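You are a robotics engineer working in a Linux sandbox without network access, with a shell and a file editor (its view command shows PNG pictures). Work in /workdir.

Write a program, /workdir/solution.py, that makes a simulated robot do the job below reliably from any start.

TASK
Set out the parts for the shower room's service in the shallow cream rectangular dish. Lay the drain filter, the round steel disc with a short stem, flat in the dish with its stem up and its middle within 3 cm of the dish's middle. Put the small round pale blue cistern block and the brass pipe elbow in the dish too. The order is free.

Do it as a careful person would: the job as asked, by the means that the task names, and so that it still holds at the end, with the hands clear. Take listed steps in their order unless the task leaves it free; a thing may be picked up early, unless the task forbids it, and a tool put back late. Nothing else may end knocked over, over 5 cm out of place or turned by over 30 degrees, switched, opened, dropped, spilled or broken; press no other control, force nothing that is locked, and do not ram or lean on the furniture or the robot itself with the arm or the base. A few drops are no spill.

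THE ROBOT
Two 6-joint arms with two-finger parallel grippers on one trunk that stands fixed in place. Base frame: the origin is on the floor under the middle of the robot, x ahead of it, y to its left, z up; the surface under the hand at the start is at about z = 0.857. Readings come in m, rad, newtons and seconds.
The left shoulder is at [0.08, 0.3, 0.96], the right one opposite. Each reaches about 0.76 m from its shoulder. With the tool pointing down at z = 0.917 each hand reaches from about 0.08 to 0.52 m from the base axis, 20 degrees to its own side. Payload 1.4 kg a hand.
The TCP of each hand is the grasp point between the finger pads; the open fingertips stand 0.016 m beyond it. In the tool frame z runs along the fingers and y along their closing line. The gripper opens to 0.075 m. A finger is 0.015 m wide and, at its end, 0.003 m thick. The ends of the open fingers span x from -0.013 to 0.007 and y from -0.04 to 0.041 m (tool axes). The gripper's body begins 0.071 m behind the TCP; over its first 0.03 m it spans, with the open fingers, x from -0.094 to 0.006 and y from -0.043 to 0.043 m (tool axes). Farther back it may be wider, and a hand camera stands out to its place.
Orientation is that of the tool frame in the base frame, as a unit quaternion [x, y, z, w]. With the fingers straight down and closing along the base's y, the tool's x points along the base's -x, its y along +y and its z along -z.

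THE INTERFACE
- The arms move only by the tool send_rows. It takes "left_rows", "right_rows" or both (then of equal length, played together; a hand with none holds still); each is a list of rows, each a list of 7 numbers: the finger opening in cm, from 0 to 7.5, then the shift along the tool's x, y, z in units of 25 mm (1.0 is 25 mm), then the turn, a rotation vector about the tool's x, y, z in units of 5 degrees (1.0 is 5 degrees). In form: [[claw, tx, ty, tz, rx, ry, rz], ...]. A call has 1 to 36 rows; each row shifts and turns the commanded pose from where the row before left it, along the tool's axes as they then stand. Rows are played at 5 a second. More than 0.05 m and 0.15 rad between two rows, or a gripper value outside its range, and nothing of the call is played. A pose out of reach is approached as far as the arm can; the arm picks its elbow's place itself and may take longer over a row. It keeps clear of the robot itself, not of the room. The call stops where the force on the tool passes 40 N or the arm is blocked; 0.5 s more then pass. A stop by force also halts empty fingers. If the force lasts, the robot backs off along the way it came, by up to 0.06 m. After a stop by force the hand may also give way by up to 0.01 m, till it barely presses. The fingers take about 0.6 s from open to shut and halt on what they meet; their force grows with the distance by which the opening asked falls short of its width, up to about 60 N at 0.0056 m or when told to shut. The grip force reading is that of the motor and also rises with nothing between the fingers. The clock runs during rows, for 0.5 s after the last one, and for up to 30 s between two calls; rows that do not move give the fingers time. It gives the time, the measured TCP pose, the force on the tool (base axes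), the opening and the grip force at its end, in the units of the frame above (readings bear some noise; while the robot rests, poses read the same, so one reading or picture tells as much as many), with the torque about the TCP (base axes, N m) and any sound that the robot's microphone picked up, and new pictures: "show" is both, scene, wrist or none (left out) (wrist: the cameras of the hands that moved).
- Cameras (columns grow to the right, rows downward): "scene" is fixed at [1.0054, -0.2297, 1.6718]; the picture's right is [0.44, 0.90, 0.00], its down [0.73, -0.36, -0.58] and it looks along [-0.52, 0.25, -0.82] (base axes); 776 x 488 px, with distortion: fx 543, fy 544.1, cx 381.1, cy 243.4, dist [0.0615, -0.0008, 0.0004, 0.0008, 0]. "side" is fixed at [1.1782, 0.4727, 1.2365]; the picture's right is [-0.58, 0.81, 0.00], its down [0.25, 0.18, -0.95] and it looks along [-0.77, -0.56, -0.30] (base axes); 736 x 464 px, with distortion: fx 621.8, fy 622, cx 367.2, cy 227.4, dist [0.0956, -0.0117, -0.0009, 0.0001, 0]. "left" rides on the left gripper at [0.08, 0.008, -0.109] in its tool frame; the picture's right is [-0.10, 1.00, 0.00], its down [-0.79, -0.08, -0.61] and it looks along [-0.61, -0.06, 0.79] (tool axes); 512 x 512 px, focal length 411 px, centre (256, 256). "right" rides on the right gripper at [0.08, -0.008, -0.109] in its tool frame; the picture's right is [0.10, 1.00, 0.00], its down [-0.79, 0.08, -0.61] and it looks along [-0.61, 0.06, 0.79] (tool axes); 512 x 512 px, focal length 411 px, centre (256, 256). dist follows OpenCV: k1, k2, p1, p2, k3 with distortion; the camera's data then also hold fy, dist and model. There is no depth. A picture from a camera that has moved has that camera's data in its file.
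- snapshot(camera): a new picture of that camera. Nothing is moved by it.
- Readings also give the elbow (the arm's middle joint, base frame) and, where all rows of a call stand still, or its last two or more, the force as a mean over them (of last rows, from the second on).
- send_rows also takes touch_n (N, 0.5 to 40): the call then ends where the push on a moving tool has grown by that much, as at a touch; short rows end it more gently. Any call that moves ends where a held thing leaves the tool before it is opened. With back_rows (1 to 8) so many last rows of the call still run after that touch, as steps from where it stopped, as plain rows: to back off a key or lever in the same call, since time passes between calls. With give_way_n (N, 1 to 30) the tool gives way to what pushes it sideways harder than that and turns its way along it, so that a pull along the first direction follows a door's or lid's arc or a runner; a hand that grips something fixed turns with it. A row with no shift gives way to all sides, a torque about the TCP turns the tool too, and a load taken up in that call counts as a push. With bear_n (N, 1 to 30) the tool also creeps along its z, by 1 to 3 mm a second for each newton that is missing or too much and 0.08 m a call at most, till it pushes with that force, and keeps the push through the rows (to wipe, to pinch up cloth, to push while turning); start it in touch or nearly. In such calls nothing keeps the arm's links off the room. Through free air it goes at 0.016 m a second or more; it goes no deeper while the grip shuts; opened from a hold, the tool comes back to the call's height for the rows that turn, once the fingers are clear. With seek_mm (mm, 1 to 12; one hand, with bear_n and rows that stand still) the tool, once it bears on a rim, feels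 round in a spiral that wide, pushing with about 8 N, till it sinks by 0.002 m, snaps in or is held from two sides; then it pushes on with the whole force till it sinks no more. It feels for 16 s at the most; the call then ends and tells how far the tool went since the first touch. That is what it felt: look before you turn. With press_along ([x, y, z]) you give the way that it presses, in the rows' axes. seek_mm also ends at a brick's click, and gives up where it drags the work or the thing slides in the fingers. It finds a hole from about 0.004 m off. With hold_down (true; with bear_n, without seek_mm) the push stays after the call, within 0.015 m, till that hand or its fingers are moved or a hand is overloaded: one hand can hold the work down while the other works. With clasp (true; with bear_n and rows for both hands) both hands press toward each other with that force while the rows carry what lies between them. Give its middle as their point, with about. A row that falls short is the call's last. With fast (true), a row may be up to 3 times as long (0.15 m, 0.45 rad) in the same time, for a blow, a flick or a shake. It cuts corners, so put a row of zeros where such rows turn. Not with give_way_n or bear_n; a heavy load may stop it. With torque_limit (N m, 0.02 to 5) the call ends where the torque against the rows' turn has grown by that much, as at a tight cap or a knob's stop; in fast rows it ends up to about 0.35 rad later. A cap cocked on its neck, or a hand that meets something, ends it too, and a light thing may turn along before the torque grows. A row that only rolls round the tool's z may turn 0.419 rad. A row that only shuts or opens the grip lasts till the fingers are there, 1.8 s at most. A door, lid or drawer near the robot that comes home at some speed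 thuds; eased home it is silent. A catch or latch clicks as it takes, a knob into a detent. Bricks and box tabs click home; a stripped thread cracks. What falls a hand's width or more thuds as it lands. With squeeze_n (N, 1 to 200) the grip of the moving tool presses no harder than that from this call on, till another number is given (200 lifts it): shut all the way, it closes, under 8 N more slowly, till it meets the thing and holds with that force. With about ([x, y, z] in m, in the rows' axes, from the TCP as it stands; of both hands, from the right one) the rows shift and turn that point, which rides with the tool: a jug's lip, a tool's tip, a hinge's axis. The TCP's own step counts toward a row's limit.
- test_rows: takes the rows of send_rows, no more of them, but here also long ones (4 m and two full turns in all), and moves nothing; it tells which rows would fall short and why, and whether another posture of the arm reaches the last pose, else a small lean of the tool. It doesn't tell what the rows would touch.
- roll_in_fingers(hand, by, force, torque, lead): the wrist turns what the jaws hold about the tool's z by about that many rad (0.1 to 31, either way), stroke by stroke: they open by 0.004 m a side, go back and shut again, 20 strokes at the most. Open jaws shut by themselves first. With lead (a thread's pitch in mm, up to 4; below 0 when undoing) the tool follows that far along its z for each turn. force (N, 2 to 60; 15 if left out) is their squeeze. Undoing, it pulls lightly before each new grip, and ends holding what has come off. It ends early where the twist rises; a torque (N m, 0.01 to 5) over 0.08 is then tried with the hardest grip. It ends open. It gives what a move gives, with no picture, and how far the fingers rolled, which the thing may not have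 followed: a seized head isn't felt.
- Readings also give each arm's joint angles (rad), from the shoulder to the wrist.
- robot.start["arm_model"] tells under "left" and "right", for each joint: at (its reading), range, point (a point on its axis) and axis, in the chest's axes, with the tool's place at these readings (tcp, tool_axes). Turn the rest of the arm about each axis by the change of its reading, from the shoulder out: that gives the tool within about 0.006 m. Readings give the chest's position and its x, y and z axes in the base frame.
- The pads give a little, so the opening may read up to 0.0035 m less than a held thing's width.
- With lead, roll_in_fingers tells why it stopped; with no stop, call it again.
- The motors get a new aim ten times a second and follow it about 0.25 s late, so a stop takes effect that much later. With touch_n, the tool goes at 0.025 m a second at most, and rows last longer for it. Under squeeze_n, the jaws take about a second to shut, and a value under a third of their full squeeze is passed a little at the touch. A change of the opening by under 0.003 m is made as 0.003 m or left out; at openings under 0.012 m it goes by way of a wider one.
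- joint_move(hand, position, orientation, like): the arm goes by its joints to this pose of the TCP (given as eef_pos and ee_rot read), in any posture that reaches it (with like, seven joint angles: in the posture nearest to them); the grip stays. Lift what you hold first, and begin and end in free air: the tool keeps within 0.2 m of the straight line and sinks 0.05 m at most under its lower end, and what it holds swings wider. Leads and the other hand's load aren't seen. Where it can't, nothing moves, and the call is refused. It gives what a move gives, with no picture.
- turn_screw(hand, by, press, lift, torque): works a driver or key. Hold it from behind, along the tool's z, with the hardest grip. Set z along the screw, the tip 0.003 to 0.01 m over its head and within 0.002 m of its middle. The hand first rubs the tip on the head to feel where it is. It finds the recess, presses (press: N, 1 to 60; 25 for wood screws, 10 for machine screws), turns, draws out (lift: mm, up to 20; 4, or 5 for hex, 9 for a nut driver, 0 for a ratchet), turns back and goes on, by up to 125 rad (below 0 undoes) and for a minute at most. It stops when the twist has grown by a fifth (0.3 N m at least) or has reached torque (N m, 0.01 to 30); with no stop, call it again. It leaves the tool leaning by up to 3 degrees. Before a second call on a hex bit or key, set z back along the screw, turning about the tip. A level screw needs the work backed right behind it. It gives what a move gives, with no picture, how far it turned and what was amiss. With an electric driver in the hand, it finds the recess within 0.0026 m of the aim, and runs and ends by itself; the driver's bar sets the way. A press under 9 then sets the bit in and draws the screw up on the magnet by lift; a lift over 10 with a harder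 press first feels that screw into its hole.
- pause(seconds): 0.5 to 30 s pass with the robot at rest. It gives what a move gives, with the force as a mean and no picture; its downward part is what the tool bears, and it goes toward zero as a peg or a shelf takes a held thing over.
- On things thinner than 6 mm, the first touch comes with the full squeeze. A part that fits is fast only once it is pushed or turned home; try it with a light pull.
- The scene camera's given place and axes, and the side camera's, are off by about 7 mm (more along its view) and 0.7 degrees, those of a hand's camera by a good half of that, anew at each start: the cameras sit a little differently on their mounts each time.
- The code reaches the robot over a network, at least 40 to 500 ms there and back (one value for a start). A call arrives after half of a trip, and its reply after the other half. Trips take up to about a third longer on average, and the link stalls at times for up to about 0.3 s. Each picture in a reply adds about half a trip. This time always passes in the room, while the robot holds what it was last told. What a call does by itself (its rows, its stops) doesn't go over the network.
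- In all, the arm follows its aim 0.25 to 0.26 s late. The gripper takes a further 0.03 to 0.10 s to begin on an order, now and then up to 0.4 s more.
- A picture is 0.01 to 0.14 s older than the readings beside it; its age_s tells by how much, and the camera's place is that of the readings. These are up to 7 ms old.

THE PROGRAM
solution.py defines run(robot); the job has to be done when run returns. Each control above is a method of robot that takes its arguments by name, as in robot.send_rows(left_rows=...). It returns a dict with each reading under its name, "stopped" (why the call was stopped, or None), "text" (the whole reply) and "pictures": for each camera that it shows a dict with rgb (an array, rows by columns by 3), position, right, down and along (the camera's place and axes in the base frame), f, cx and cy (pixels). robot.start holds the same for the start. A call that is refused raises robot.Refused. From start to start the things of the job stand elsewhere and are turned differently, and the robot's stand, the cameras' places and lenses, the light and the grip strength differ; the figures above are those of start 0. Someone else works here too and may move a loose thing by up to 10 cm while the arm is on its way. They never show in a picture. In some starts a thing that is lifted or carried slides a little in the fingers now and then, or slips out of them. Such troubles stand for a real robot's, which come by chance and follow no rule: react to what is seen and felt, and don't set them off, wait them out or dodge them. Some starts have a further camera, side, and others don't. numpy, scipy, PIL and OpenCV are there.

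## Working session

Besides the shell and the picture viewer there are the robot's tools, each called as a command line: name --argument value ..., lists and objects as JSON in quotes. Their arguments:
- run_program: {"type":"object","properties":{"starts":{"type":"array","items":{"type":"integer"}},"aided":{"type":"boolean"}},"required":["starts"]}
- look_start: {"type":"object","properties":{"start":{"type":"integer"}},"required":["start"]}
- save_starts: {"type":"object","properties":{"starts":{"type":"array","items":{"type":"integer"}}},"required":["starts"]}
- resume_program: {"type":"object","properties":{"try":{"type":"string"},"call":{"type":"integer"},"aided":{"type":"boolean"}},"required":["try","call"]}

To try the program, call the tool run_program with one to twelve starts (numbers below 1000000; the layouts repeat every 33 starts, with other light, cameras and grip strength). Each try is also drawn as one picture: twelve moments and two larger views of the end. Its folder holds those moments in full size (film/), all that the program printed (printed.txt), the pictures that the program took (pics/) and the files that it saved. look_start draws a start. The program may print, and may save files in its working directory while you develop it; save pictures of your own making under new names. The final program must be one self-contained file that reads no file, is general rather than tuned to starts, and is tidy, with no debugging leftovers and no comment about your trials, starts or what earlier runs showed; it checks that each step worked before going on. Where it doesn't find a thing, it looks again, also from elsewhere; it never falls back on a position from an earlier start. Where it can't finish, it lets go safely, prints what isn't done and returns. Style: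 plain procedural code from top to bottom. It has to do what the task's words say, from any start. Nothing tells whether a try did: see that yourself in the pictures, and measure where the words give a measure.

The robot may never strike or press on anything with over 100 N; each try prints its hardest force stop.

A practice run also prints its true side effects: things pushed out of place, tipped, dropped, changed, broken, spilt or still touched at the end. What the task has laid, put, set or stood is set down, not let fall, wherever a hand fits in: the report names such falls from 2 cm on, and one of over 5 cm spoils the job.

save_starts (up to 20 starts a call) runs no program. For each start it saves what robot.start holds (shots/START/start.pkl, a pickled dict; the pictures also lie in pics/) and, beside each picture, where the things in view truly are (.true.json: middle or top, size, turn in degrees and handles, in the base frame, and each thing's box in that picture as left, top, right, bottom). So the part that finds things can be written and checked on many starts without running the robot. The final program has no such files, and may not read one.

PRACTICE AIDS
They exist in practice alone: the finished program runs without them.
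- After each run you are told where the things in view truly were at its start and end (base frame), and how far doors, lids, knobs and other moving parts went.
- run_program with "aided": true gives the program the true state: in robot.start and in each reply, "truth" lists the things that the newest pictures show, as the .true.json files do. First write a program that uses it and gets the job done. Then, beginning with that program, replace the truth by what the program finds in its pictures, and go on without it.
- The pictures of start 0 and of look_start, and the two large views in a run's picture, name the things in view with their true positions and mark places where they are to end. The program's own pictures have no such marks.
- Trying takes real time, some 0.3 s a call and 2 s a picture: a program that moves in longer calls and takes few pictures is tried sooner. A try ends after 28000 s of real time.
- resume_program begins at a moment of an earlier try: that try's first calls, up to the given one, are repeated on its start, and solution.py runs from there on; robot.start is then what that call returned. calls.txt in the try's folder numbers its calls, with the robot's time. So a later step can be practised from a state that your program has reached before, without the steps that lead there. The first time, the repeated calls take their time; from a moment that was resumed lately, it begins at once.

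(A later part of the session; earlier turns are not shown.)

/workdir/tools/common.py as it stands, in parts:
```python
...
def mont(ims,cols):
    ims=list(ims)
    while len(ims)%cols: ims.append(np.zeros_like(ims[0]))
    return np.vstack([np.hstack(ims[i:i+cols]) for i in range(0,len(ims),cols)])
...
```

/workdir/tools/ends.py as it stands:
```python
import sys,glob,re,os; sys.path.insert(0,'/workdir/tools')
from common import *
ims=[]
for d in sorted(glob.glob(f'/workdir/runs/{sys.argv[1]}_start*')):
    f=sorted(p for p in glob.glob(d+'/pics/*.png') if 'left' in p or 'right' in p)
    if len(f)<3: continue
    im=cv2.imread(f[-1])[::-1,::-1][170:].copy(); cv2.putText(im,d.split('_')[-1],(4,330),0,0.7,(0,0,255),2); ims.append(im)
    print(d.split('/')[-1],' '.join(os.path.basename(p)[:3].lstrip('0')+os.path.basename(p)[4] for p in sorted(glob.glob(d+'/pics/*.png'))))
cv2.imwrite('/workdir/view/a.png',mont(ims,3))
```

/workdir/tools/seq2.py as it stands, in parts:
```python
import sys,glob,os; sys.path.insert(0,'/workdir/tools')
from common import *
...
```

View /workdir/view/b.png

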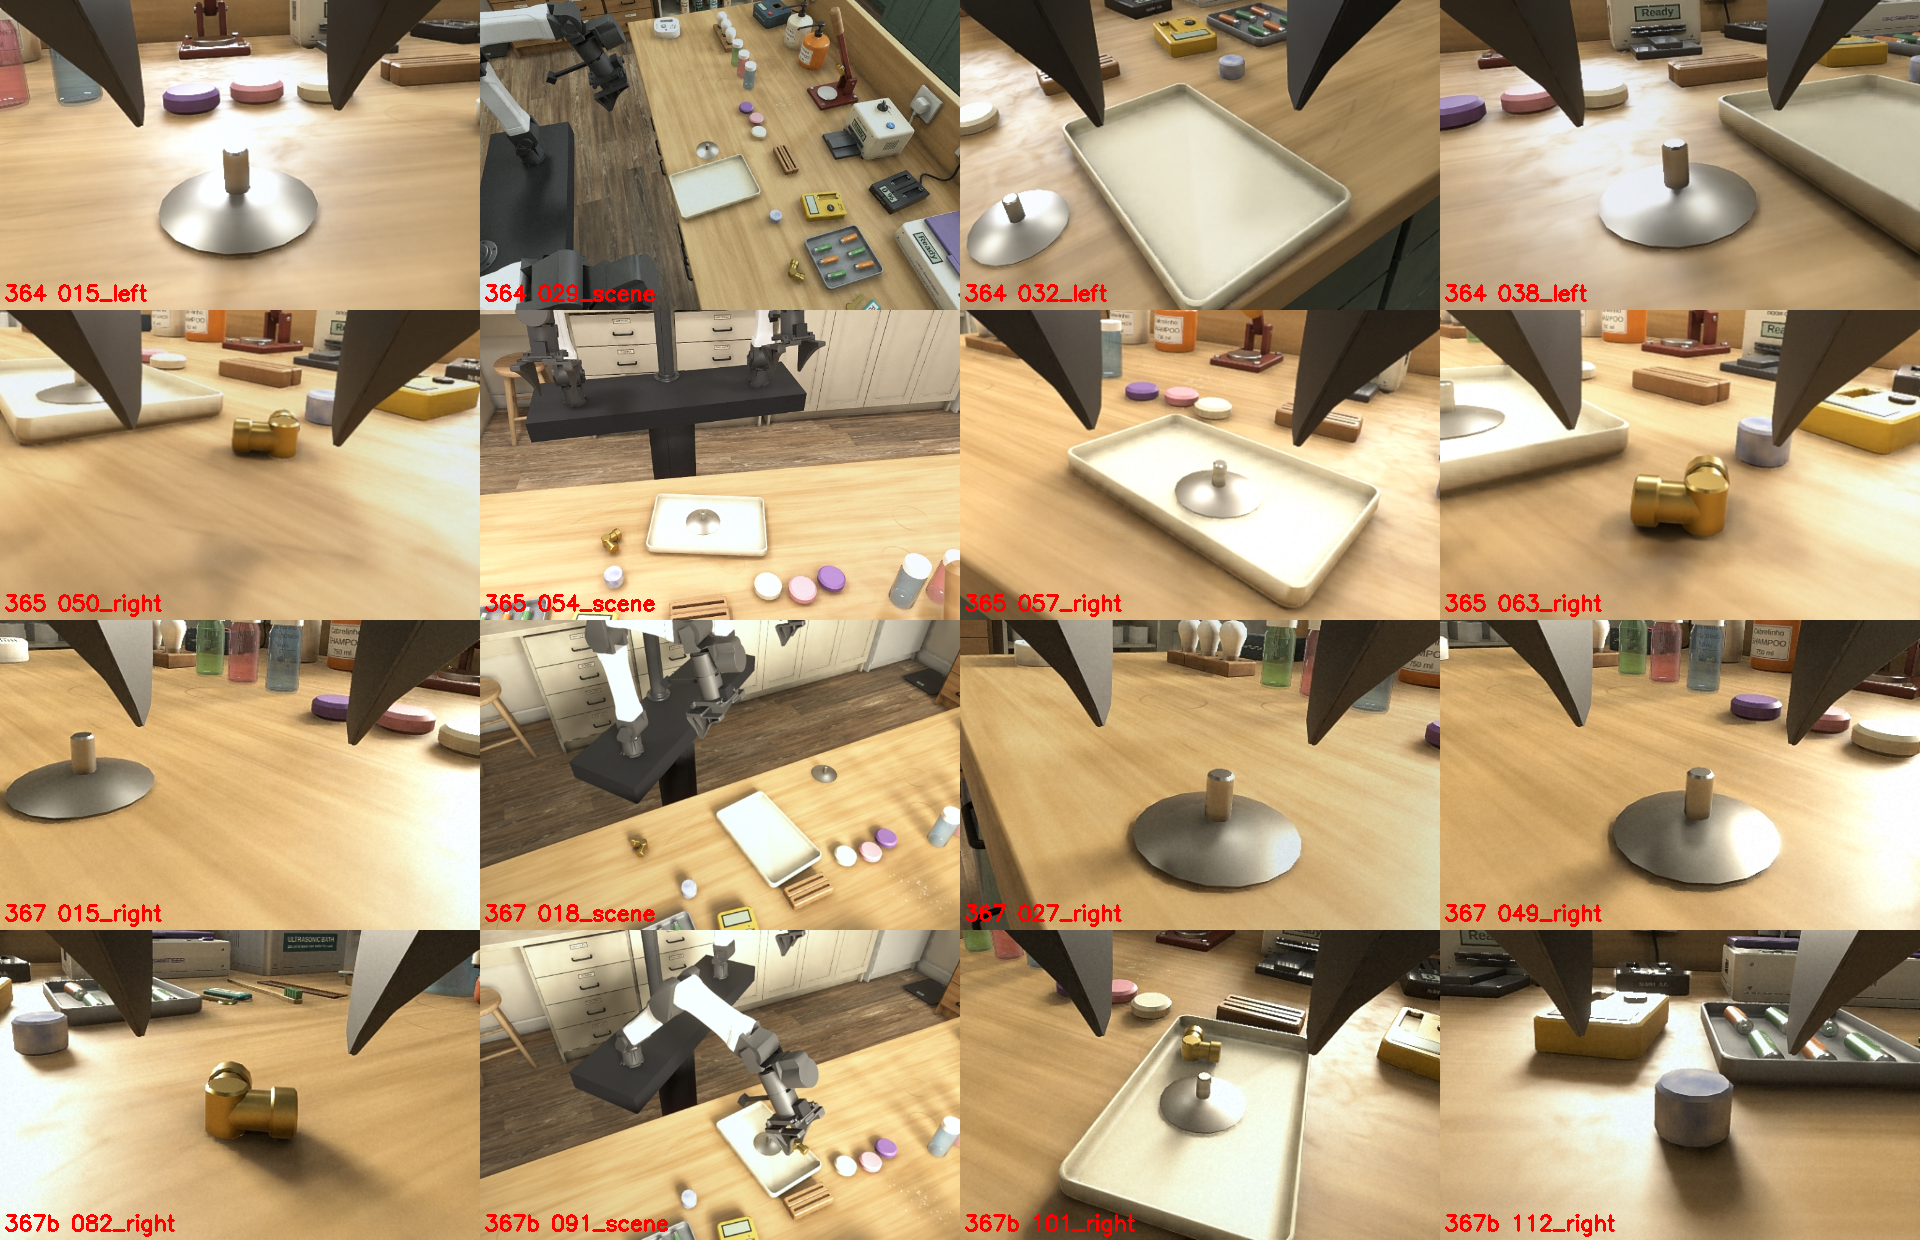

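View /workdir/view/c.png

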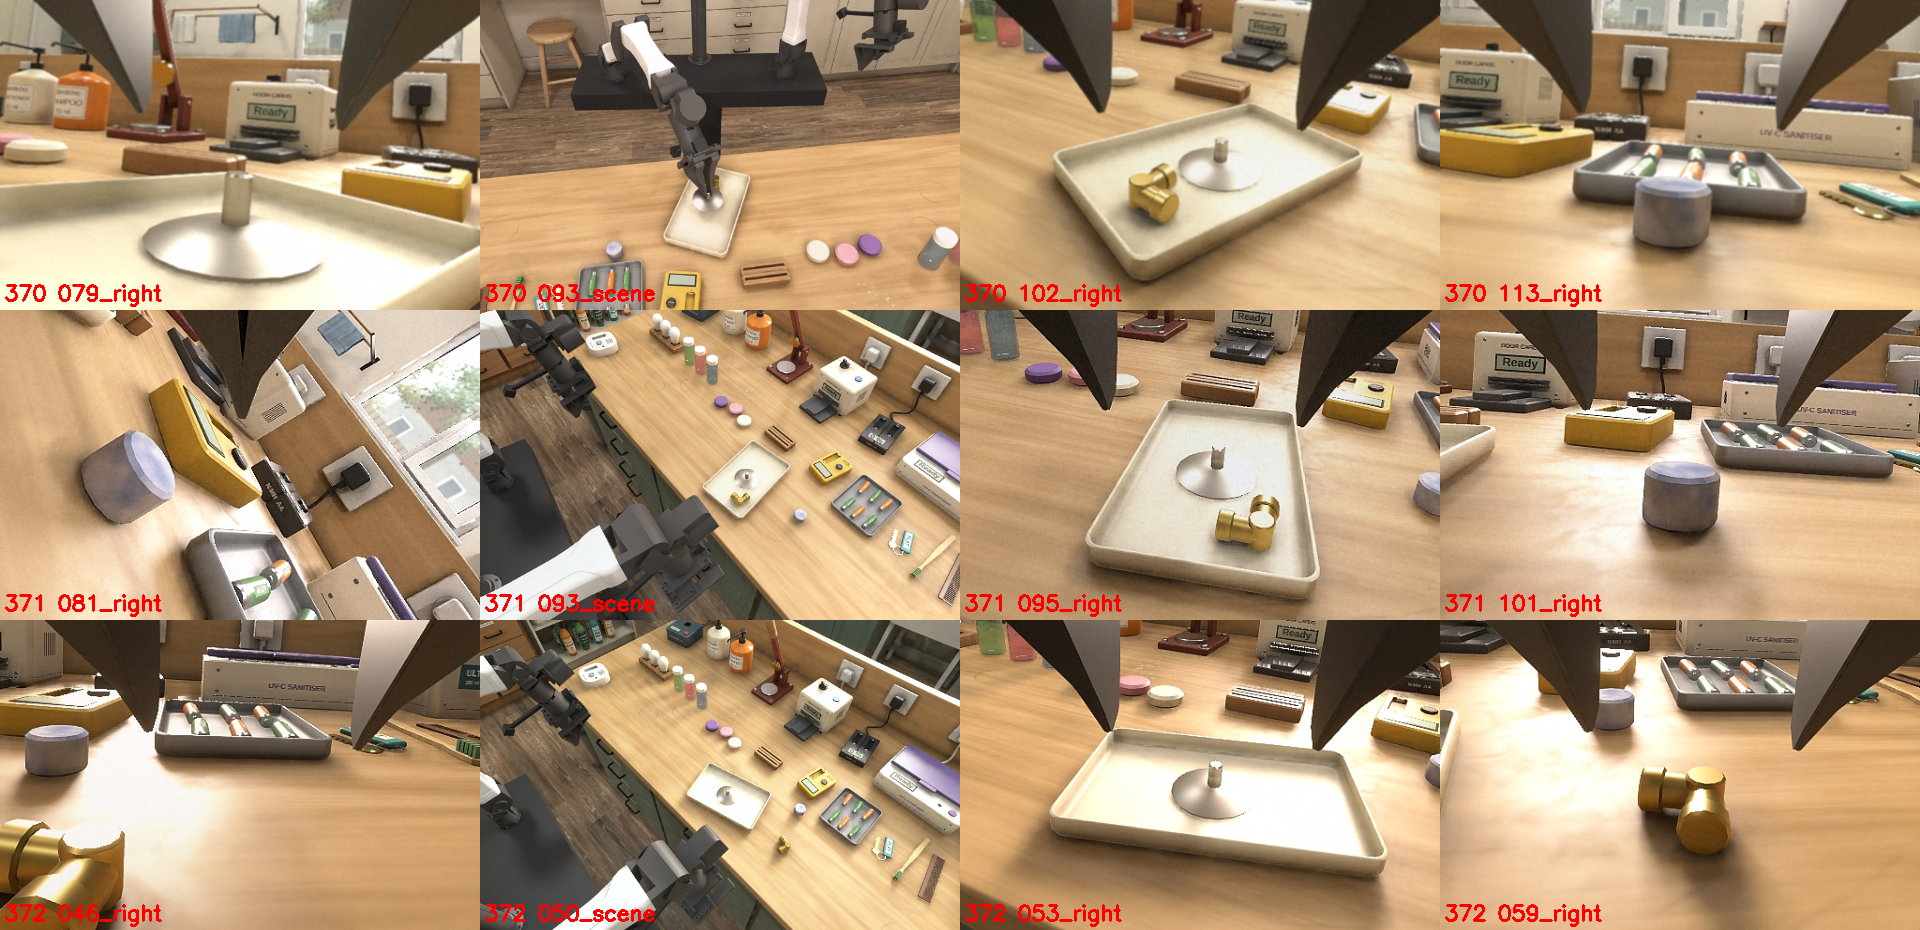

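```bash
cd /workdir && cat > /tmp/rep2.py <<'EOF'
import sys,glob,os; sys.path.insert(0,'/workdir/tools')
from common import *
fs=['048_right','057_scene','066_right','070_scene','073_right','076_right','079_right','102_right']
r=[]
for f in fs:
    im=cv2.imread(f'/workdir/runs/043_start370/pics/{f}.png')
    if 'scene' not in f: im=im[::-1,::-1].copy()
    else:
        h,w=im.shape[:2]; cx,cy=int(w*0.47),int(h*0.63); im=im[cy-110:cy+110,cx-110:cx+110]
    im=cv2.resize(im,(480,480),interpolation=cv2.INTER_CUBIC)
    cv2.putText(im,f,(4,470),0,0.7,(0,0,255),2); r.append(im)
cv2.imwrite('/workdir/view/b.png',np.vstack([np.hstack(r[:4]),np.hstack(r[4:])]))
EOF
python3 /tmp/rep2.py
```

```text
(no output)
```

View /workdir/view/b.png

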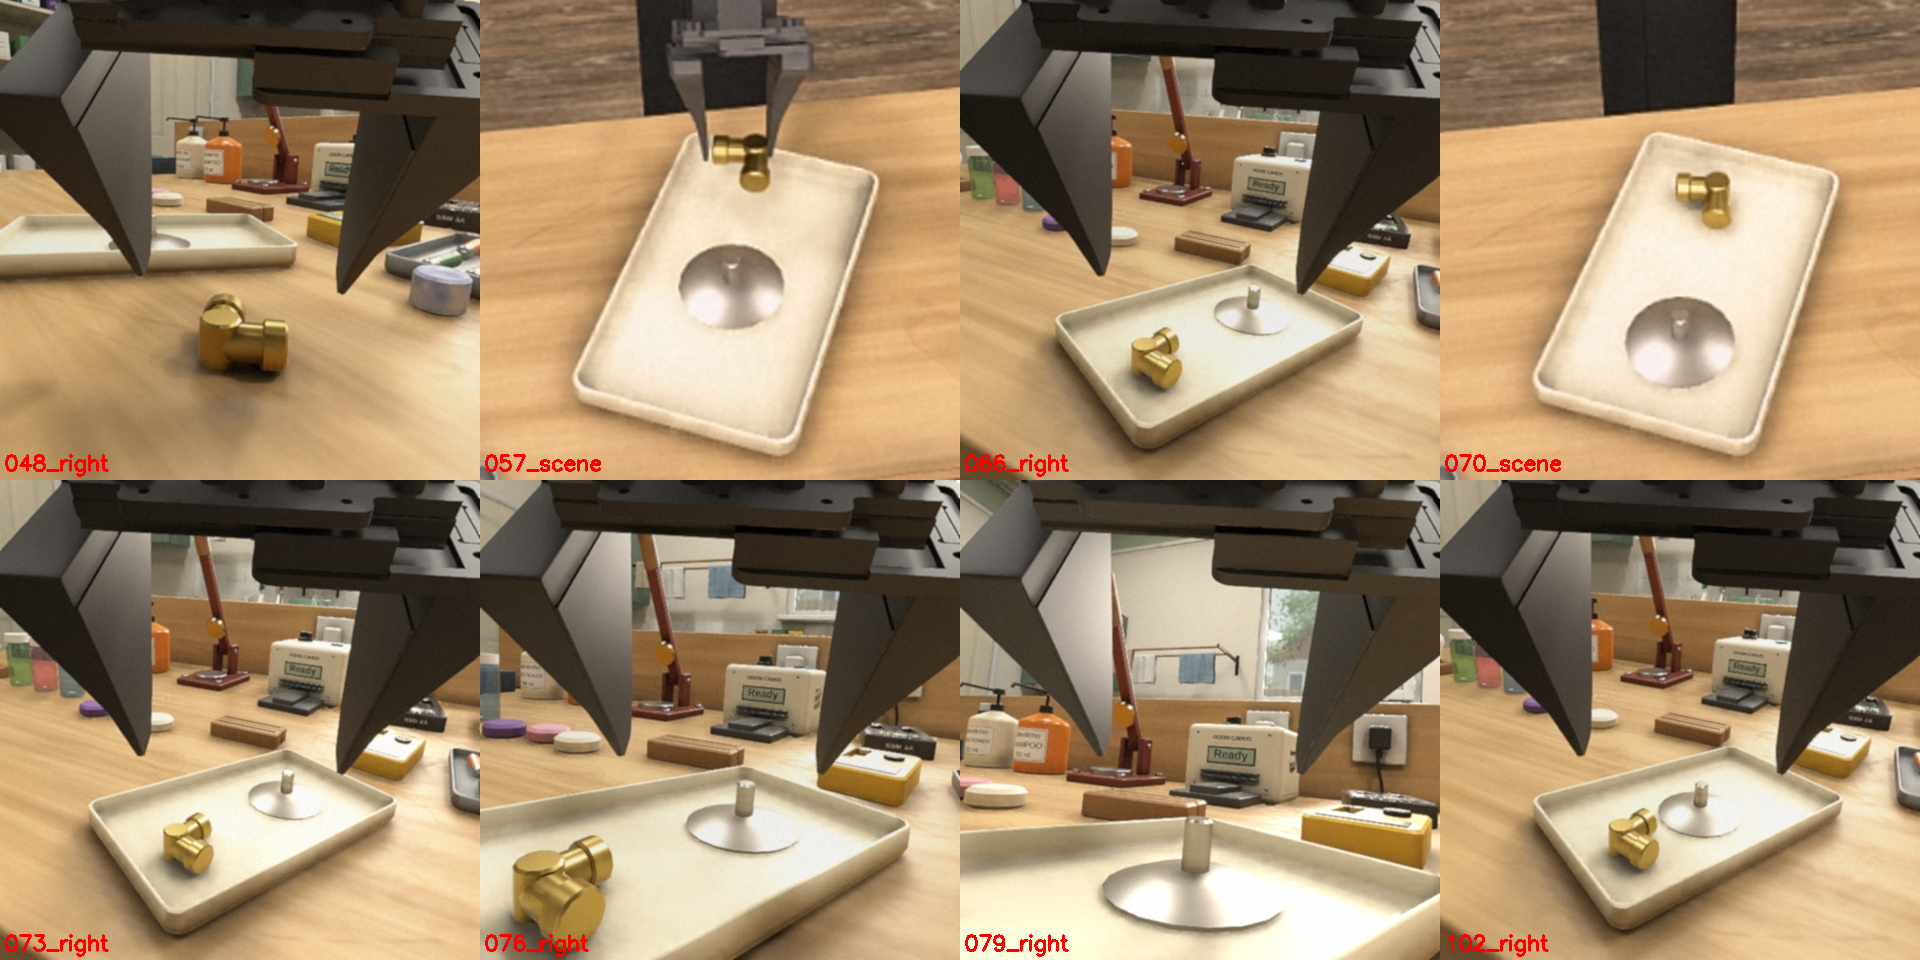

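```bash
cd /workdir && sed -n 55,68p runs/043_start370/calls.txt && cat > solution.py <<'EOF'
def run(robot):
    s = robot.start
    print(s.get("clock"), s.get("right_eef_pos"), s.get("right_ee_rot"), s.get("right_opening"), s.get("right_contact_force"))
    r = robot.snapshot(camera="scene")
    for t in r.get("truth", []):
        if any(k in str(t)[:80] for k in ("filter", "elbow", "dish")):
            print(str(t)[:200])
EOF
```

```text
55 122.0 s send_rows
56 122.1 s snapshot
57 128.5 s send_rows
58 128.6 s snapshot
59 128.8 s snapshot
60 135.6 s send_rows
61 135.7 s snapshot
62 138.0 s send_rows
63 138.1 s snapshot
64 140.1 s send_rows
65 141.5 s send_rows
66 142.7 s send_rows
67 143.8 s send_rows
68 144.8 s send_rows
```

resume_program --try "043_start370" --call 58 --aided true

```text
start 370: the program ran to its end; ended at 129 s after 1 calls; force stops 0; side effects: none; picture: runs/044_start370/film.png
truly, at the start (base frame, m): drain hair trap middle [0.52, 0.302, 0.885], turned -94.0 degrees; cream welcome tray top [0.653, 0.014, 0.874], turned 160.0 degrees; cistern block middle [0.764, -0.199, 0.882], turned -176.0 degrees; cream welcome tray middle [0.653, 0.014, 0.88], turned 160.0 degrees; brass elbow middle [0.622, -0.179, 0.881], turned 140.0 degrees; spare cells drawer middle [0.603, 0.708, 0.694], slid to 0.0 (shut 0.0, open 0.304); sewing things drawer middle [0.715, -0.451, 0.694], slid to 0.0 (shut 0.0, open 0.304); torch switch middle [0.653, -0.648, 0.914], slid to -0.0 (shut 0.0, open 0.003); wind-up torch middle [0.683, -0.634, 0.892], turned -64.0 degrees; rechargeable cell middle [0.839, -0.233, 0.881], turned -88.0 degrees
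truly, at the end (base frame, m): drain hair trap middle [0.7, 0.002, 0.889], turned -125.0 degrees; cream welcome tray top [0.653, 0.014, 0.874], turned 160.0 degrees; cistern block middle [0.764, -0.199, 0.882], turned -176.0 degrees; cream welcome tray middle [0.653, 0.014, 0.88], turned 160.0 degrees; brass elbow middle [0.584, 0.022, 0.885], turned 84.0 degrees; rechargeable cell middle [0.832, -0.165, 0.881], turned -86.0 degrees; rechargeable cell middle [0.835, -0.196, 0.881], turned -86.0 degrees; cell tester middle [0.88, -0.051, 0.883], turned -95.0 degrees; rechargeable cell middle [0.839, -0.233, 0.881], turned -88.0 degrees; card stand middle [0.832, 0.125, 0.881], turned 96.0 degrees; spare soaps drawer middle [0.659, 0.128, 0.694], slid to 0.0 (shut 0.0, open 0.304); cell test key middle [0.893, -0.068, 0.898], slid to -0.0 (shut 0.0, open 0.003); cell tray middle [0.874, -0.192, 0.879], turned -84.0 degrees; rechargeable cell middle [0.909, -0.153, 0.881], turned -81.0 degrees; plain soap round middle [0.781, 0.251, 0.879], turned 96.0 degrees
truly, parts that move: spare cells drawer slides from 0 (shut) to 304 (open) mm: 0 at the start, 0 to 0 on the way, 0 at the end; sewing things drawer slides from 0 (shut) to 304 (open) mm: 0 at the start, 0 to 0 on the way, 0 at the end; torch switch slides from 0 (shut) to 3 (open) mm: -0 at the start, -0 to -0 on the way, -0 at the end; spare soaps drawer slides from 0 (shut) to 304 (open) mm: 0 at the start, 0 to 0 on the way, 0 at the end; door keys drawer slides from 0 (shut) to 304 (open) mm: 0 at the start, 0 to 0 on the way, 0 at the end; cell test key slides from 0 (shut) to 3 (open) mm: -0 at the start, -0 to -0 on the way, -0 at the end
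128.6 [0.5014, -0.059, 1.0173] [-0.226, 0.924, 0.088, 0.295] 0.0749 [-8.9, -5.5, -5.4]
{'name': 'brass elbow', 'centre': [0.584, 0.022, 0.885], 'size': [0.052, 0.049, 0.025], 'yaw': 84.0, 'tilt': 0, 'foot_top_z': [0.873, 0.897]}
```

resume_program --try "043_start370" --call 62 --aided true

```text
start 370: the program ran to its end; ended at 138 s after 1 calls; force stops 0; side effects: none; picture: runs/045_start370/film.png
truly, at the start (base frame, m): drain hair trap middle [0.52, 0.302, 0.885], turned -94.0 degrees; cream welcome tray top [0.653, 0.014, 0.874], turned 160.0 degrees; cistern block middle [0.764, -0.199, 0.882], turned -176.0 degrees; cream welcome tray middle [0.653, 0.014, 0.88], turned 160.0 degrees; brass elbow middle [0.622, -0.179, 0.881], turned 140.0 degrees; spare cells drawer middle [0.603, 0.708, 0.694], slid to 0.0 (shut 0.0, open 0.304); sewing things drawer middle [0.715, -0.451, 0.694], slid to 0.0 (shut 0.0, open 0.304); torch switch middle [0.653, -0.648, 0.914], slid to -0.0 (shut 0.0, open 0.003); wind-up torch middle [0.683, -0.634, 0.892], turned -64.0 degrees; rechargeable cell middle [0.839, -0.233, 0.881], turned -88.0 degrees
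truly, at the end (base frame, m): drain hair trap middle [0.7, 0.002, 0.889], turned -125.0 degrees; cream welcome tray top [0.653, 0.014, 0.874], turned 160.0 degrees; cistern block middle [0.764, -0.199, 0.882], turned -176.0 degrees; cream welcome tray middle [0.653, 0.014, 0.88], turned 160.0 degrees; brass elbow middle [0.584, 0.022, 0.885], turned 84.0 degrees; card stand middle [0.832, 0.125, 0.881], turned 96.0 degrees; cell tester middle [0.88, -0.051, 0.883], turned -95.0 degrees; cell test key middle [0.893, -0.068, 0.898], slid to -0.0 (shut 0.0, open 0.003); rechargeable cell middle [0.832, -0.165, 0.881], turned -86.0 degrees; rechargeable cell middle [0.835, -0.196, 0.881], turned -86.0 degrees; cell tray middle [0.874, -0.192, 0.879], turned -84.0 degrees; rechargeable cell middle [0.909, -0.153, 0.881], turned -81.0 degrees; spare soaps drawer middle [0.659, 0.128, 0.694], slid to 0.0 (shut 0.0, open 0.304); rechargeable cell middle [0.839, -0.233, 0.881], turned -88.0 degrees; plain soap round middle [0.781, 0.251, 0.879], turned 96.0 degrees; rechargeable cell middle [0.913, -0.19, 0.881], turned -82.0 degrees
truly, parts that move: spare cells drawer slides from 0 (shut) to 304 (open) mm: 0 at the start, 0 to 0 on the way, 0 at the end; sewing things drawer slides from 0 (shut) to 304 (open) mm: 0 at the start, 0 to 0 on the way, 0 at the end; torch switch slides from 0 (shut) to 3 (open) mm: -0 at the start, -0 to -0 on the way, -0 at the end; spare soaps drawer slides from 0 (shut) to 304 (open) mm: 0 at the start, 0 to 0 on the way, 0 at the end; cell test key slides from 0 (shut) to 3 (open) mm: -0 at the start, -0 to -0 on the way, -0 at the end
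138.0 [0.6792, -0.009, 0.9466] [-0.187, 0.849, 0.121, 0.479] 0.0749 [9.0, 4.5, 2.4]
{'name': 'brass elbow', 'centre': [0.584, 0.022, 0.885], 'size': [0.052, 0.049, 0.025], 'yaw': 84.0, 'tilt': 0, 'foot_top_z': [0.873, 0.897]}
```

```bash
cd /workdir && sed -n 38,56p runs/043_start370/calls.txt
```

```text
38 90.2 s snapshot
39 92.0 s send_rows
40 93.4 s send_rows
41 94.6 s send_rows
42 97.1 s send_rows
43 98.7 s send_rows
44 103.6 s send_rows
45 103.7 s snapshot
46 105.8 s send_rows
47 106.8 s send_rows
48 107.7 s send_rows
49 108.5 s send_rows
50 109.8 s send_rows
51 111.5 s send_rows
52 113.3 s send_rows
53 113.3 s snapshot
54 113.6 s snapshot
55 122.0 s send_rows
56 122.1 s snapshot
```

resume_program --try "043_start370" --call 48 --aided true

```text
start 370: the program ran to its end; ended at 108 s after 1 calls; force stops 0; side effects: elbow is still touched; picture: runs/046_start370/film.png
truly, at the start (base frame, m): drain hair trap middle [0.52, 0.302, 0.885], turned -94.0 degrees; cream welcome tray top [0.653, 0.014, 0.874], turned 160.0 degrees; cistern block middle [0.764, -0.199, 0.882], turned -176.0 degrees; cream welcome tray middle [0.653, 0.014, 0.88], turned 160.0 degrees; brass elbow middle [0.622, -0.179, 0.881], turned 140.0 degrees; spare cells drawer middle [0.603, 0.708, 0.694], slid to 0.0 (shut 0.0, open 0.304); sewing things drawer middle [0.715, -0.451, 0.694], slid to 0.0 (shut 0.0, open 0.304); torch switch middle [0.653, -0.648, 0.914], slid to -0.0 (shut 0.0, open 0.003); wind-up torch middle [0.683, -0.634, 0.892], turned -64.0 degrees; rechargeable cell middle [0.839, -0.233, 0.881], turned -88.0 degrees
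truly, at the end (base frame, m): drain hair trap middle [0.654, 0.011, 0.889], turned -125.0 degrees; cream welcome tray top [0.653, 0.014, 0.874], turned 160.0 degrees; cistern block middle [0.764, -0.199, 0.882], turned -176.0 degrees; cream welcome tray middle [0.653, 0.014, 0.88], turned 160.0 degrees; brass elbow middle [0.584, 0.022, 0.885], turned 84.0 degrees; spare soaps drawer middle [0.659, 0.128, 0.694], slid to 0.0 (shut 0.0, open 0.304); card stand middle [0.832, 0.125, 0.881], turned 96.0 degrees; plain soap round middle [0.781, 0.251, 0.879], turned 96.0 degrees; cell tester middle [0.88, -0.051, 0.883], turned -95.0 degrees; rechargeable cell middle [0.832, -0.165, 0.881], turned -86.0 degrees; cell test key middle [0.893, -0.068, 0.898], slid to -0.0 (shut 0.0, open 0.003); rechargeable cell middle [0.835, -0.196, 0.881], turned -86.0 degrees; plain soap round middle [0.79, 0.312, 0.879], turned 96.0 degrees; rechargeable cell middle [0.839, -0.233, 0.881], turned -88.0 degrees; cell tray middle [0.874, -0.192, 0.879], turned -84.0 degrees; rechargeable cell middle [0.909, -0.153, 0.881], turned -81.0 degrees
truly, parts that move: spare cells drawer slides from 0 (shut) to 304 (open) mm: 0 at the start, 0 to 0 on the way, 0 at the end; sewing things drawer slides from 0 (shut) to 304 (open) mm: 0 at the start, 0 to 0 on the way, 0 at the end; torch switch slides from 0 (shut) to 3 (open) mm: -0 at the start, -0 to -0 on the way, -0 at the end; spare soaps drawer slides from 0 (shut) to 304 (open) mm: 0 at the start, 0 to 0 on the way, 0 at the end; door keys drawer slides from 0 (shut) to 304 (open) mm: 0 at the start, 0 to 0 on the way, 0 at the end; cell test key slides from 0 (shut) to 3 (open) mm: -0 at the start, -0 to -0 on the way, -0 at the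 end
107.7 [0.5653, 0.0222, 0.896] [-0.015, 0.94, 0.019, 0.34] 0.0429 [8.3, 5.8, 2.1]
{'name': 'brass elbow', 'centre': [0.584, 0.022, 0.885], 'size': [0.052, 0.049, 0.025], 'yaw': 84.0, 'tilt': 0, 'foot_top_z': [0.873, 0.897]}
```

resume_program --try "043_start370" --call 50 --aided true

```text
start 370: the program ran to its end; ended at 110 s after 1 calls; force stops 0; side effects: none; picture: runs/047_start370/film.png
truly, at the start (base frame, m): drain hair trap middle [0.52, 0.302, 0.885], turned -94.0 degrees; cream welcome tray top [0.653, 0.014, 0.874], turned 160.0 degrees; cistern block middle [0.764, -0.199, 0.882], turned -176.0 degrees; cream welcome tray middle [0.653, 0.014, 0.88], turned 160.0 degrees; brass elbow middle [0.622, -0.179, 0.881], turned 140.0 degrees; spare cells drawer middle [0.603, 0.708, 0.694], slid to 0.0 (shut 0.0, open 0.304); sewing things drawer middle [0.715, -0.451, 0.694], slid to 0.0 (shut 0.0, open 0.304); torch switch middle [0.653, -0.648, 0.914], slid to -0.0 (shut 0.0, open 0.003); wind-up torch middle [0.683, -0.634, 0.892], turned -64.0 degrees; rechargeable cell middle [0.839, -0.233, 0.881], turned -88.0 degrees
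truly, at the end (base frame, m): drain hair trap middle [0.654, 0.011, 0.889], turned -125.0 degrees; cream welcome tray top [0.653, 0.014, 0.874], turned 160.0 degrees; cistern block middle [0.764, -0.199, 0.882], turned -176.0 degrees; cream welcome tray middle [0.653, 0.014, 0.88], turned 160.0 degrees; brass elbow middle [0.584, 0.022, 0.885], turned 84.0 degrees; spare soaps drawer middle [0.659, 0.128, 0.694], slid to 0.0 (shut 0.0, open 0.304); card stand middle [0.832, 0.125, 0.881], turned 96.0 degrees; plain soap round middle [0.781, 0.251, 0.879], turned 96.0 degrees; cell tester middle [0.88, -0.051, 0.883], turned -95.0 degrees; rechargeable cell middle [0.832, -0.165, 0.881], turned -86.0 degrees; cell test key middle [0.893, -0.068, 0.898], slid to -0.0 (shut 0.0, open 0.003); rechargeable cell middle [0.835, -0.196, 0.881], turned -86.0 degrees; plain soap round middle [0.79, 0.312, 0.879], turned 96.0 degrees; rechargeable cell middle [0.839, -0.233, 0.881], turned -88.0 degrees; cell tray middle [0.874, -0.192, 0.879], turned -84.0 degrees; rechargeable cell middle [0.909, -0.153, 0.881], turned -81.0 degrees
truly, parts that move: spare cells drawer slides from 0 (shut) to 304 (open) mm: 0 at the start, 0 to 0 on the way, 0 at the end; sewing things drawer slides from 0 (shut) to 304 (open) mm: 0 at the start, 0 to 0 on the way, 0 at the end; torch switch slides from 0 (shut) to 3 (open) mm: -0 at the start, -0 to -0 on the way, -0 at the end; spare soaps drawer slides from 0 (shut) to 304 (open) mm: 0 at the start, 0 to 0 on the way, 0 at the end; cell test key slides from 0 (shut) to 3 (open) mm: -0 at the start, -0 to -0 on the way, -0 at the end
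109.8 [0.5652, 0.0219, 0.8963] [-0.014, 0.94, 0.019, 0.341] 0.0566 [6.1, 4.0, -0.3]
{'name': 'brass elbow', 'centre': [0.584, 0.022, 0.885], 'size': [0.052, 0.049, 0.025], 'yaw': 84.0, 'tilt': 0, 'foot_top_z': [0.873, 0.897]}
```

resume_program --try "043_start370" --call 51 --aided true

```text
start 370: the program ran to its end; ended at 112 s after 1 calls; force stops 0; side effects: none; picture: runs/048_start370/film.png
truly, at the start (base frame, m): drain hair trap middle [0.52, 0.302, 0.885], turned -94.0 degrees; cream welcome tray top [0.653, 0.014, 0.874], turned 160.0 degrees; cistern block middle [0.764, -0.199, 0.882], turned -176.0 degrees; cream welcome tray middle [0.653, 0.014, 0.88], turned 160.0 degrees; brass elbow middle [0.622, -0.179, 0.881], turned 140.0 degrees; spare cells drawer middle [0.603, 0.708, 0.694], slid to 0.0 (shut 0.0, open 0.304); sewing things drawer middle [0.715, -0.451, 0.694], slid to 0.0 (shut 0.0, open 0.304); torch switch middle [0.653, -0.648, 0.914], slid to -0.0 (shut 0.0, open 0.003); wind-up torch middle [0.683, -0.634, 0.892], turned -64.0 degrees; rechargeable cell middle [0.839, -0.233, 0.881], turned -88.0 degrees
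truly, at the end (base frame, m): drain hair trap middle [0.7, 0.002, 0.889], turned -125.0 degrees; cream welcome tray top [0.653, 0.014, 0.874], turned 160.0 degrees; cistern block middle [0.764, -0.199, 0.882], turned -176.0 degrees; cream welcome tray middle [0.653, 0.014, 0.88], turned 160.0 degrees; brass elbow middle [0.584, 0.022, 0.885], turned 84.0 degrees; card stand middle [0.832, 0.125, 0.881], turned 96.0 degrees; spare soaps drawer middle [0.659, 0.128, 0.694], slid to 0.0 (shut 0.0, open 0.304); plain soap round middle [0.781, 0.251, 0.879], turned 96.0 degrees; rechargeable cell middle [0.832, -0.165, 0.881], turned -86.0 degrees; cell tester middle [0.88, -0.051, 0.883], turned -95.0 degrees; cell test key middle [0.893, -0.068, 0.898], slid to -0.0 (shut 0.0, open 0.003); rechargeable cell middle [0.835, -0.196, 0.881], turned -86.0 degrees; rechargeable cell middle [0.839, -0.233, 0.881], turned -88.0 degrees; plain soap round middle [0.79, 0.312, 0.879], turned 96.0 degrees; cell tray middle [0.874, -0.192, 0.879], turned -84.0 degrees; rechargeable cell middle [0.909, -0.153, 0.881], turned -81.0 degrees
truly, parts that move: spare cells drawer slides from 0 (shut) to 304 (open) mm: 0 at the start, 0 to 0 on the way, 0 at the end; sewing things drawer slides from 0 (shut) to 304 (open) mm: 0 at the start, 0 to 0 on the way, 0 at the end; torch switch slides from 0 (shut) to 3 (open) mm: -0 at the start, -0 to -0 on the way, -0 at the end; spare soaps drawer slides from 0 (shut) to 304 (open) mm: 0 at the start, 0 to 0 on the way, 0 at the end; cell test key slides from 0 (shut) to 3 (open) mm: -0 at the start, -0 to -0 on the way, -0 at the end
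111.5 [0.5599, 0.0165, 0.9784] [-0.012, 0.937, 0.024, 0.349] 0.0566 [-5.6, -4.4, -0.1]
{'name': 'brass elbow', 'centre': [0.584, 0.022, 0.885], 'size': [0.052, 0.049, 0.025], 'yaw': 84.0, 'tilt': 0, 'foot_top_z': [0.873, 0.897]}
```

```bash
cd /workdir && cp tools/final_040.txt solution.py && cmp solution.py runs/043_start370/solution.py && echo restored && python3 -c "import ast;ast.parse(open('solution.py').read())" && grep -n -E "open\(|truth|DEV|imwrite|pickle" solution.py | head
```

```text
restored
```

run_program --starts '[501,502,503]'

```text
start 501: the program ran to its end; ended at 169 s after 83 calls; force stops 0; side effects: none; picture: runs/049_start501/film.png
truly, at the start (base frame, m): drain hair trap middle [0.614, -0.205, 0.884], turned 130.0 degrees; cream welcome tray top [0.46, -0.389, 0.873], turned -97.0 degrees; cistern block middle [0.439, -0.616, 0.881], turned -163.0 degrees; cream welcome tray middle [0.46, -0.389, 0.879], turned -97.0 degrees; brass elbow middle [0.288, -0.538, 0.88], turned 176.0 degrees; spare soaps drawer middle [0.529, -0.415, 0.693], slid to 0.0 (shut 0.0, open 0.304); plain soap round middle [0.702, -0.416, 0.878], turned 50.0 degrees; card stand middle [0.648, -0.541, 0.88], turned 50.0 degrees; door keys drawer middle [0.529, -0.415, 0.52], slid to 0.0 (shut 0.0, open 0.304)
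truly, at the end (base frame, m): drain hair trap middle [0.471, -0.393, 0.888], turned 104.0 degrees; cream welcome tray top [0.46, -0.389, 0.873], turned -97.0 degrees; cistern block middle [0.428, -0.46, 0.885], turned -147.0 degrees; cream welcome tray middle [0.46, -0.389, 0.879], turned -97.0 degrees; brass elbow middle [0.457, -0.328, 0.884], turned 179.0 degrees; spare soaps drawer middle [0.529, -0.415, 0.693], slid to 0.0 (shut 0.0, open 0.304); plain soap round middle [0.702, -0.416, 0.878], turned 50.0 degrees; card stand middle [0.648, -0.541, 0.88], turned 50.0 degrees
truly, parts that move: spare soaps drawer slides from 0 (shut) to 304 (open) mm: 0 at the start, 0 to 0 on the way, 0 at the end; door keys drawer slides from 0 (shut) to 304 (open) mm: 0 at the start, 0 to 0 on the way, 0 at the end; cell test key slides from 0 (shut) to 3 (open) mm: -0 at the start, -0 to -0 on the way, -0 at the end; spare cells drawer slides from 0 (shut) to 304 (open) mm: 0 at the start, 0 to 0 on the way, 0 at the end

start 502: the program ran to its end; ended at 255 s after 114 calls; force stops 0; side effects: none; picture: runs/049_start502/film.png
truly, at the start (base frame, m): drain hair trap middle [0.52, 0.302, 0.882], turned -94.0 degrees; cream welcome tray top [0.653, 0.014, 0.872], turned 160.0 degrees; cistern block middle [0.764, -0.199, 0.879], turned -176.0 degrees; cream welcome tray middle [0.653, 0.014, 0.877], turned 160.0 degrees; brass elbow middle [0.622, -0.179, 0.878], turned 140.0 degrees; spare cells drawer middle [0.603, 0.708, 0.692], slid to 0.0 (shut 0.0, open 0.304); sewing things drawer middle [0.715, -0.451, 0.692], slid to 0.0 (shut 0.0, open 0.304); alarm test key middle [0.534, 0.886, 0.904], slid to -0.0 (shut 0.0, open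 0.003); smoke alarm middle [0.547, 0.901, 0.884], turned -94.0 degrees; rechargeable cell middle [0.839, -0.233, 0.878], turned -88.0 degrees
truly, at the end (base frame, m): drain hair trap middle [0.651, 0.013, 0.886], turned -120.0 degrees; cream welcome tray top [0.653, 0.014, 0.872], turned 160.0 degrees; cistern block middle [0.605, 0.068, 0.883], turned -131.0 degrees; cream welcome tray middle [0.653, 0.014, 0.877], turned 160.0 degrees; brass elbow middle [0.579, 0.009, 0.882], turned 149.0 degrees
truly, parts that move: spare cells drawer slides from 0 (shut) to 304 (open) mm: 0 at the start, 0 to 0 on the way, 0 at the end; sewing things drawer slides from 0 (shut) to 304 (open) mm: 0 at the start, 0 to 0 on the way, 0 at the end; alarm test key slides from 0 (shut) to 3 (open) mm: -0 at the start, -0 to -0 on the way, -0 at the end; spare soaps drawer slides from 0 (shut) to 304 (open) mm: 0 at the start, 0 to 0 on the way, 0 at the end; cell test key slides from 0 (shut) to 3 (open) mm: -0 at the start, -0 to -0 on the way, -0 at the end

start 503: the program ran to its end; ended at 217 s after 103 calls; force stops 0; side effects: none; picture: runs/049_start503/film.png
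truly, at the start (base frame, m): drain hair trap middle [0.585, 0.242, 0.874], turned -121.0 degrees; cream welcome tray top [0.661, -0.003, 0.864], turned 14.0 degrees; cistern block middle [0.76, -0.181, 0.871], turned -153.0 degrees; cream welcome tray middle [0.661, -0.003, 0.869], turned 14.0 degrees; brass elbow middle [0.552, -0.214, 0.87], turned 175.0 degrees; plain soap round middle [0.777, 0.304, 0.868], turned 96.0 degrees; plain soap round middle [0.798, 0.246, 0.868], turned 96.0 degrees; plain soap round middle [0.789, 0.184, 0.868], turned 96.0 degrees; spare soaps drawer middle [0.669, 0.061, 0.683], slid to 0.0 (shut 0.0, open 0.304); travel bottle middle [0.815, 0.418, 0.908], turned 96.0 degrees; sewing things drawer middle [0.73, -0.518, 0.684], slid to 0.0 (shut 0.0, open 0.304); spare cells drawer middle [0.607, 0.64, 0.684], slid to 0.0 (shut 0.0, open 0.304)
truly, at the end (base frame, m): drain hair trap middle [0.663, 0.0, 0.878], turned -140.0 degrees; cream welcome tray top [0.661, -0.003, 0.864], turned 14.0 degrees; cistern block middle [0.58, 0.013, 0.875], turned -86.0 degrees; cream welcome tray middle [0.661, -0.003, 0.869], turned 14.0 degrees; brass elbow middle [0.6, -0.045, 0.874], turned -174.0 degrees
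truly, parts that move: spare soaps drawer slides from 0 (shut) to 304 (open) mm: 0 at the start, 0 to 0 on the way, 0 at the end; sewing things drawer slides from 0 (shut) to 304 (open) mm: 0 at the start, 0 to 0 on the way, 0 at the end; spare cells drawer slides from 0 (shut) to 304 (open) mm: 0 at the start, 0 to 0 on the way, 0 at the end; cell test key slides from 0 (shut) to 3 (open) mm: -0 at the start, -0 to -0 on the way, -0 at the end; door keys drawer slides from 0 (shut) to 304 (open) mm: 0 at the start, 0 to 0 on the way, 0 at the end
```

```bash
cd /workdir && python3 tools/ends.py 049 && cat > /tmp/rep3.py <<'EOF'
import sys,glob,os; sys.path.insert(0,'/workdir/tools')
from common import *
r=[]
for s in ('502','503'):
    for p in sorted(glob.glob(f'/workdir/runs/049_start{s}/pics/*.png')):
        b=os.path.basename(p)
        if b.startswith('000') or not ('left' in b or 'right' in b): continue
        im=cv2.imread(p)[::-1,::-1][150:].copy(); im=cv2.resize(im,(320,226))
        cv2.putText(im,s+' '+b[:-4],(4,218),0,0.55,(0,0,255),2); r.append(im)
cv2.imwrite('/workdir/view/b.png',mont(r,6))
EOF
python3 /tmp/rep3.py; cmp tools/final_040.txt solution.py && echo final
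```

```text
049_start501 l r s s 6s 9r 10s 12r 15r 24s 35r 36s 38s 41r 42s 44r 47r 56s 67r 68s 71s 73r 75s 78r 80r 90s 100r 101s
049_start502 l r s s 6s 9l 10s 12l 15l 24s 32l 33s 36s 39r 40s 42r 45r 49s 52l 53s 55l 58l 73s 83l 84s 87s 89r 90s 92r 95r 109s 111r 112s 114r 117r 126s 133r 134s
049_start503 l r s s 6s 9l 10s 12l 15l 26s 36l 37s 40s 43r 44s 46r 49r 59s 70r 71s 74s 77r 78s 81r 84r 99s 101r 102s 104r 107r 116s 123r 124s
final
```

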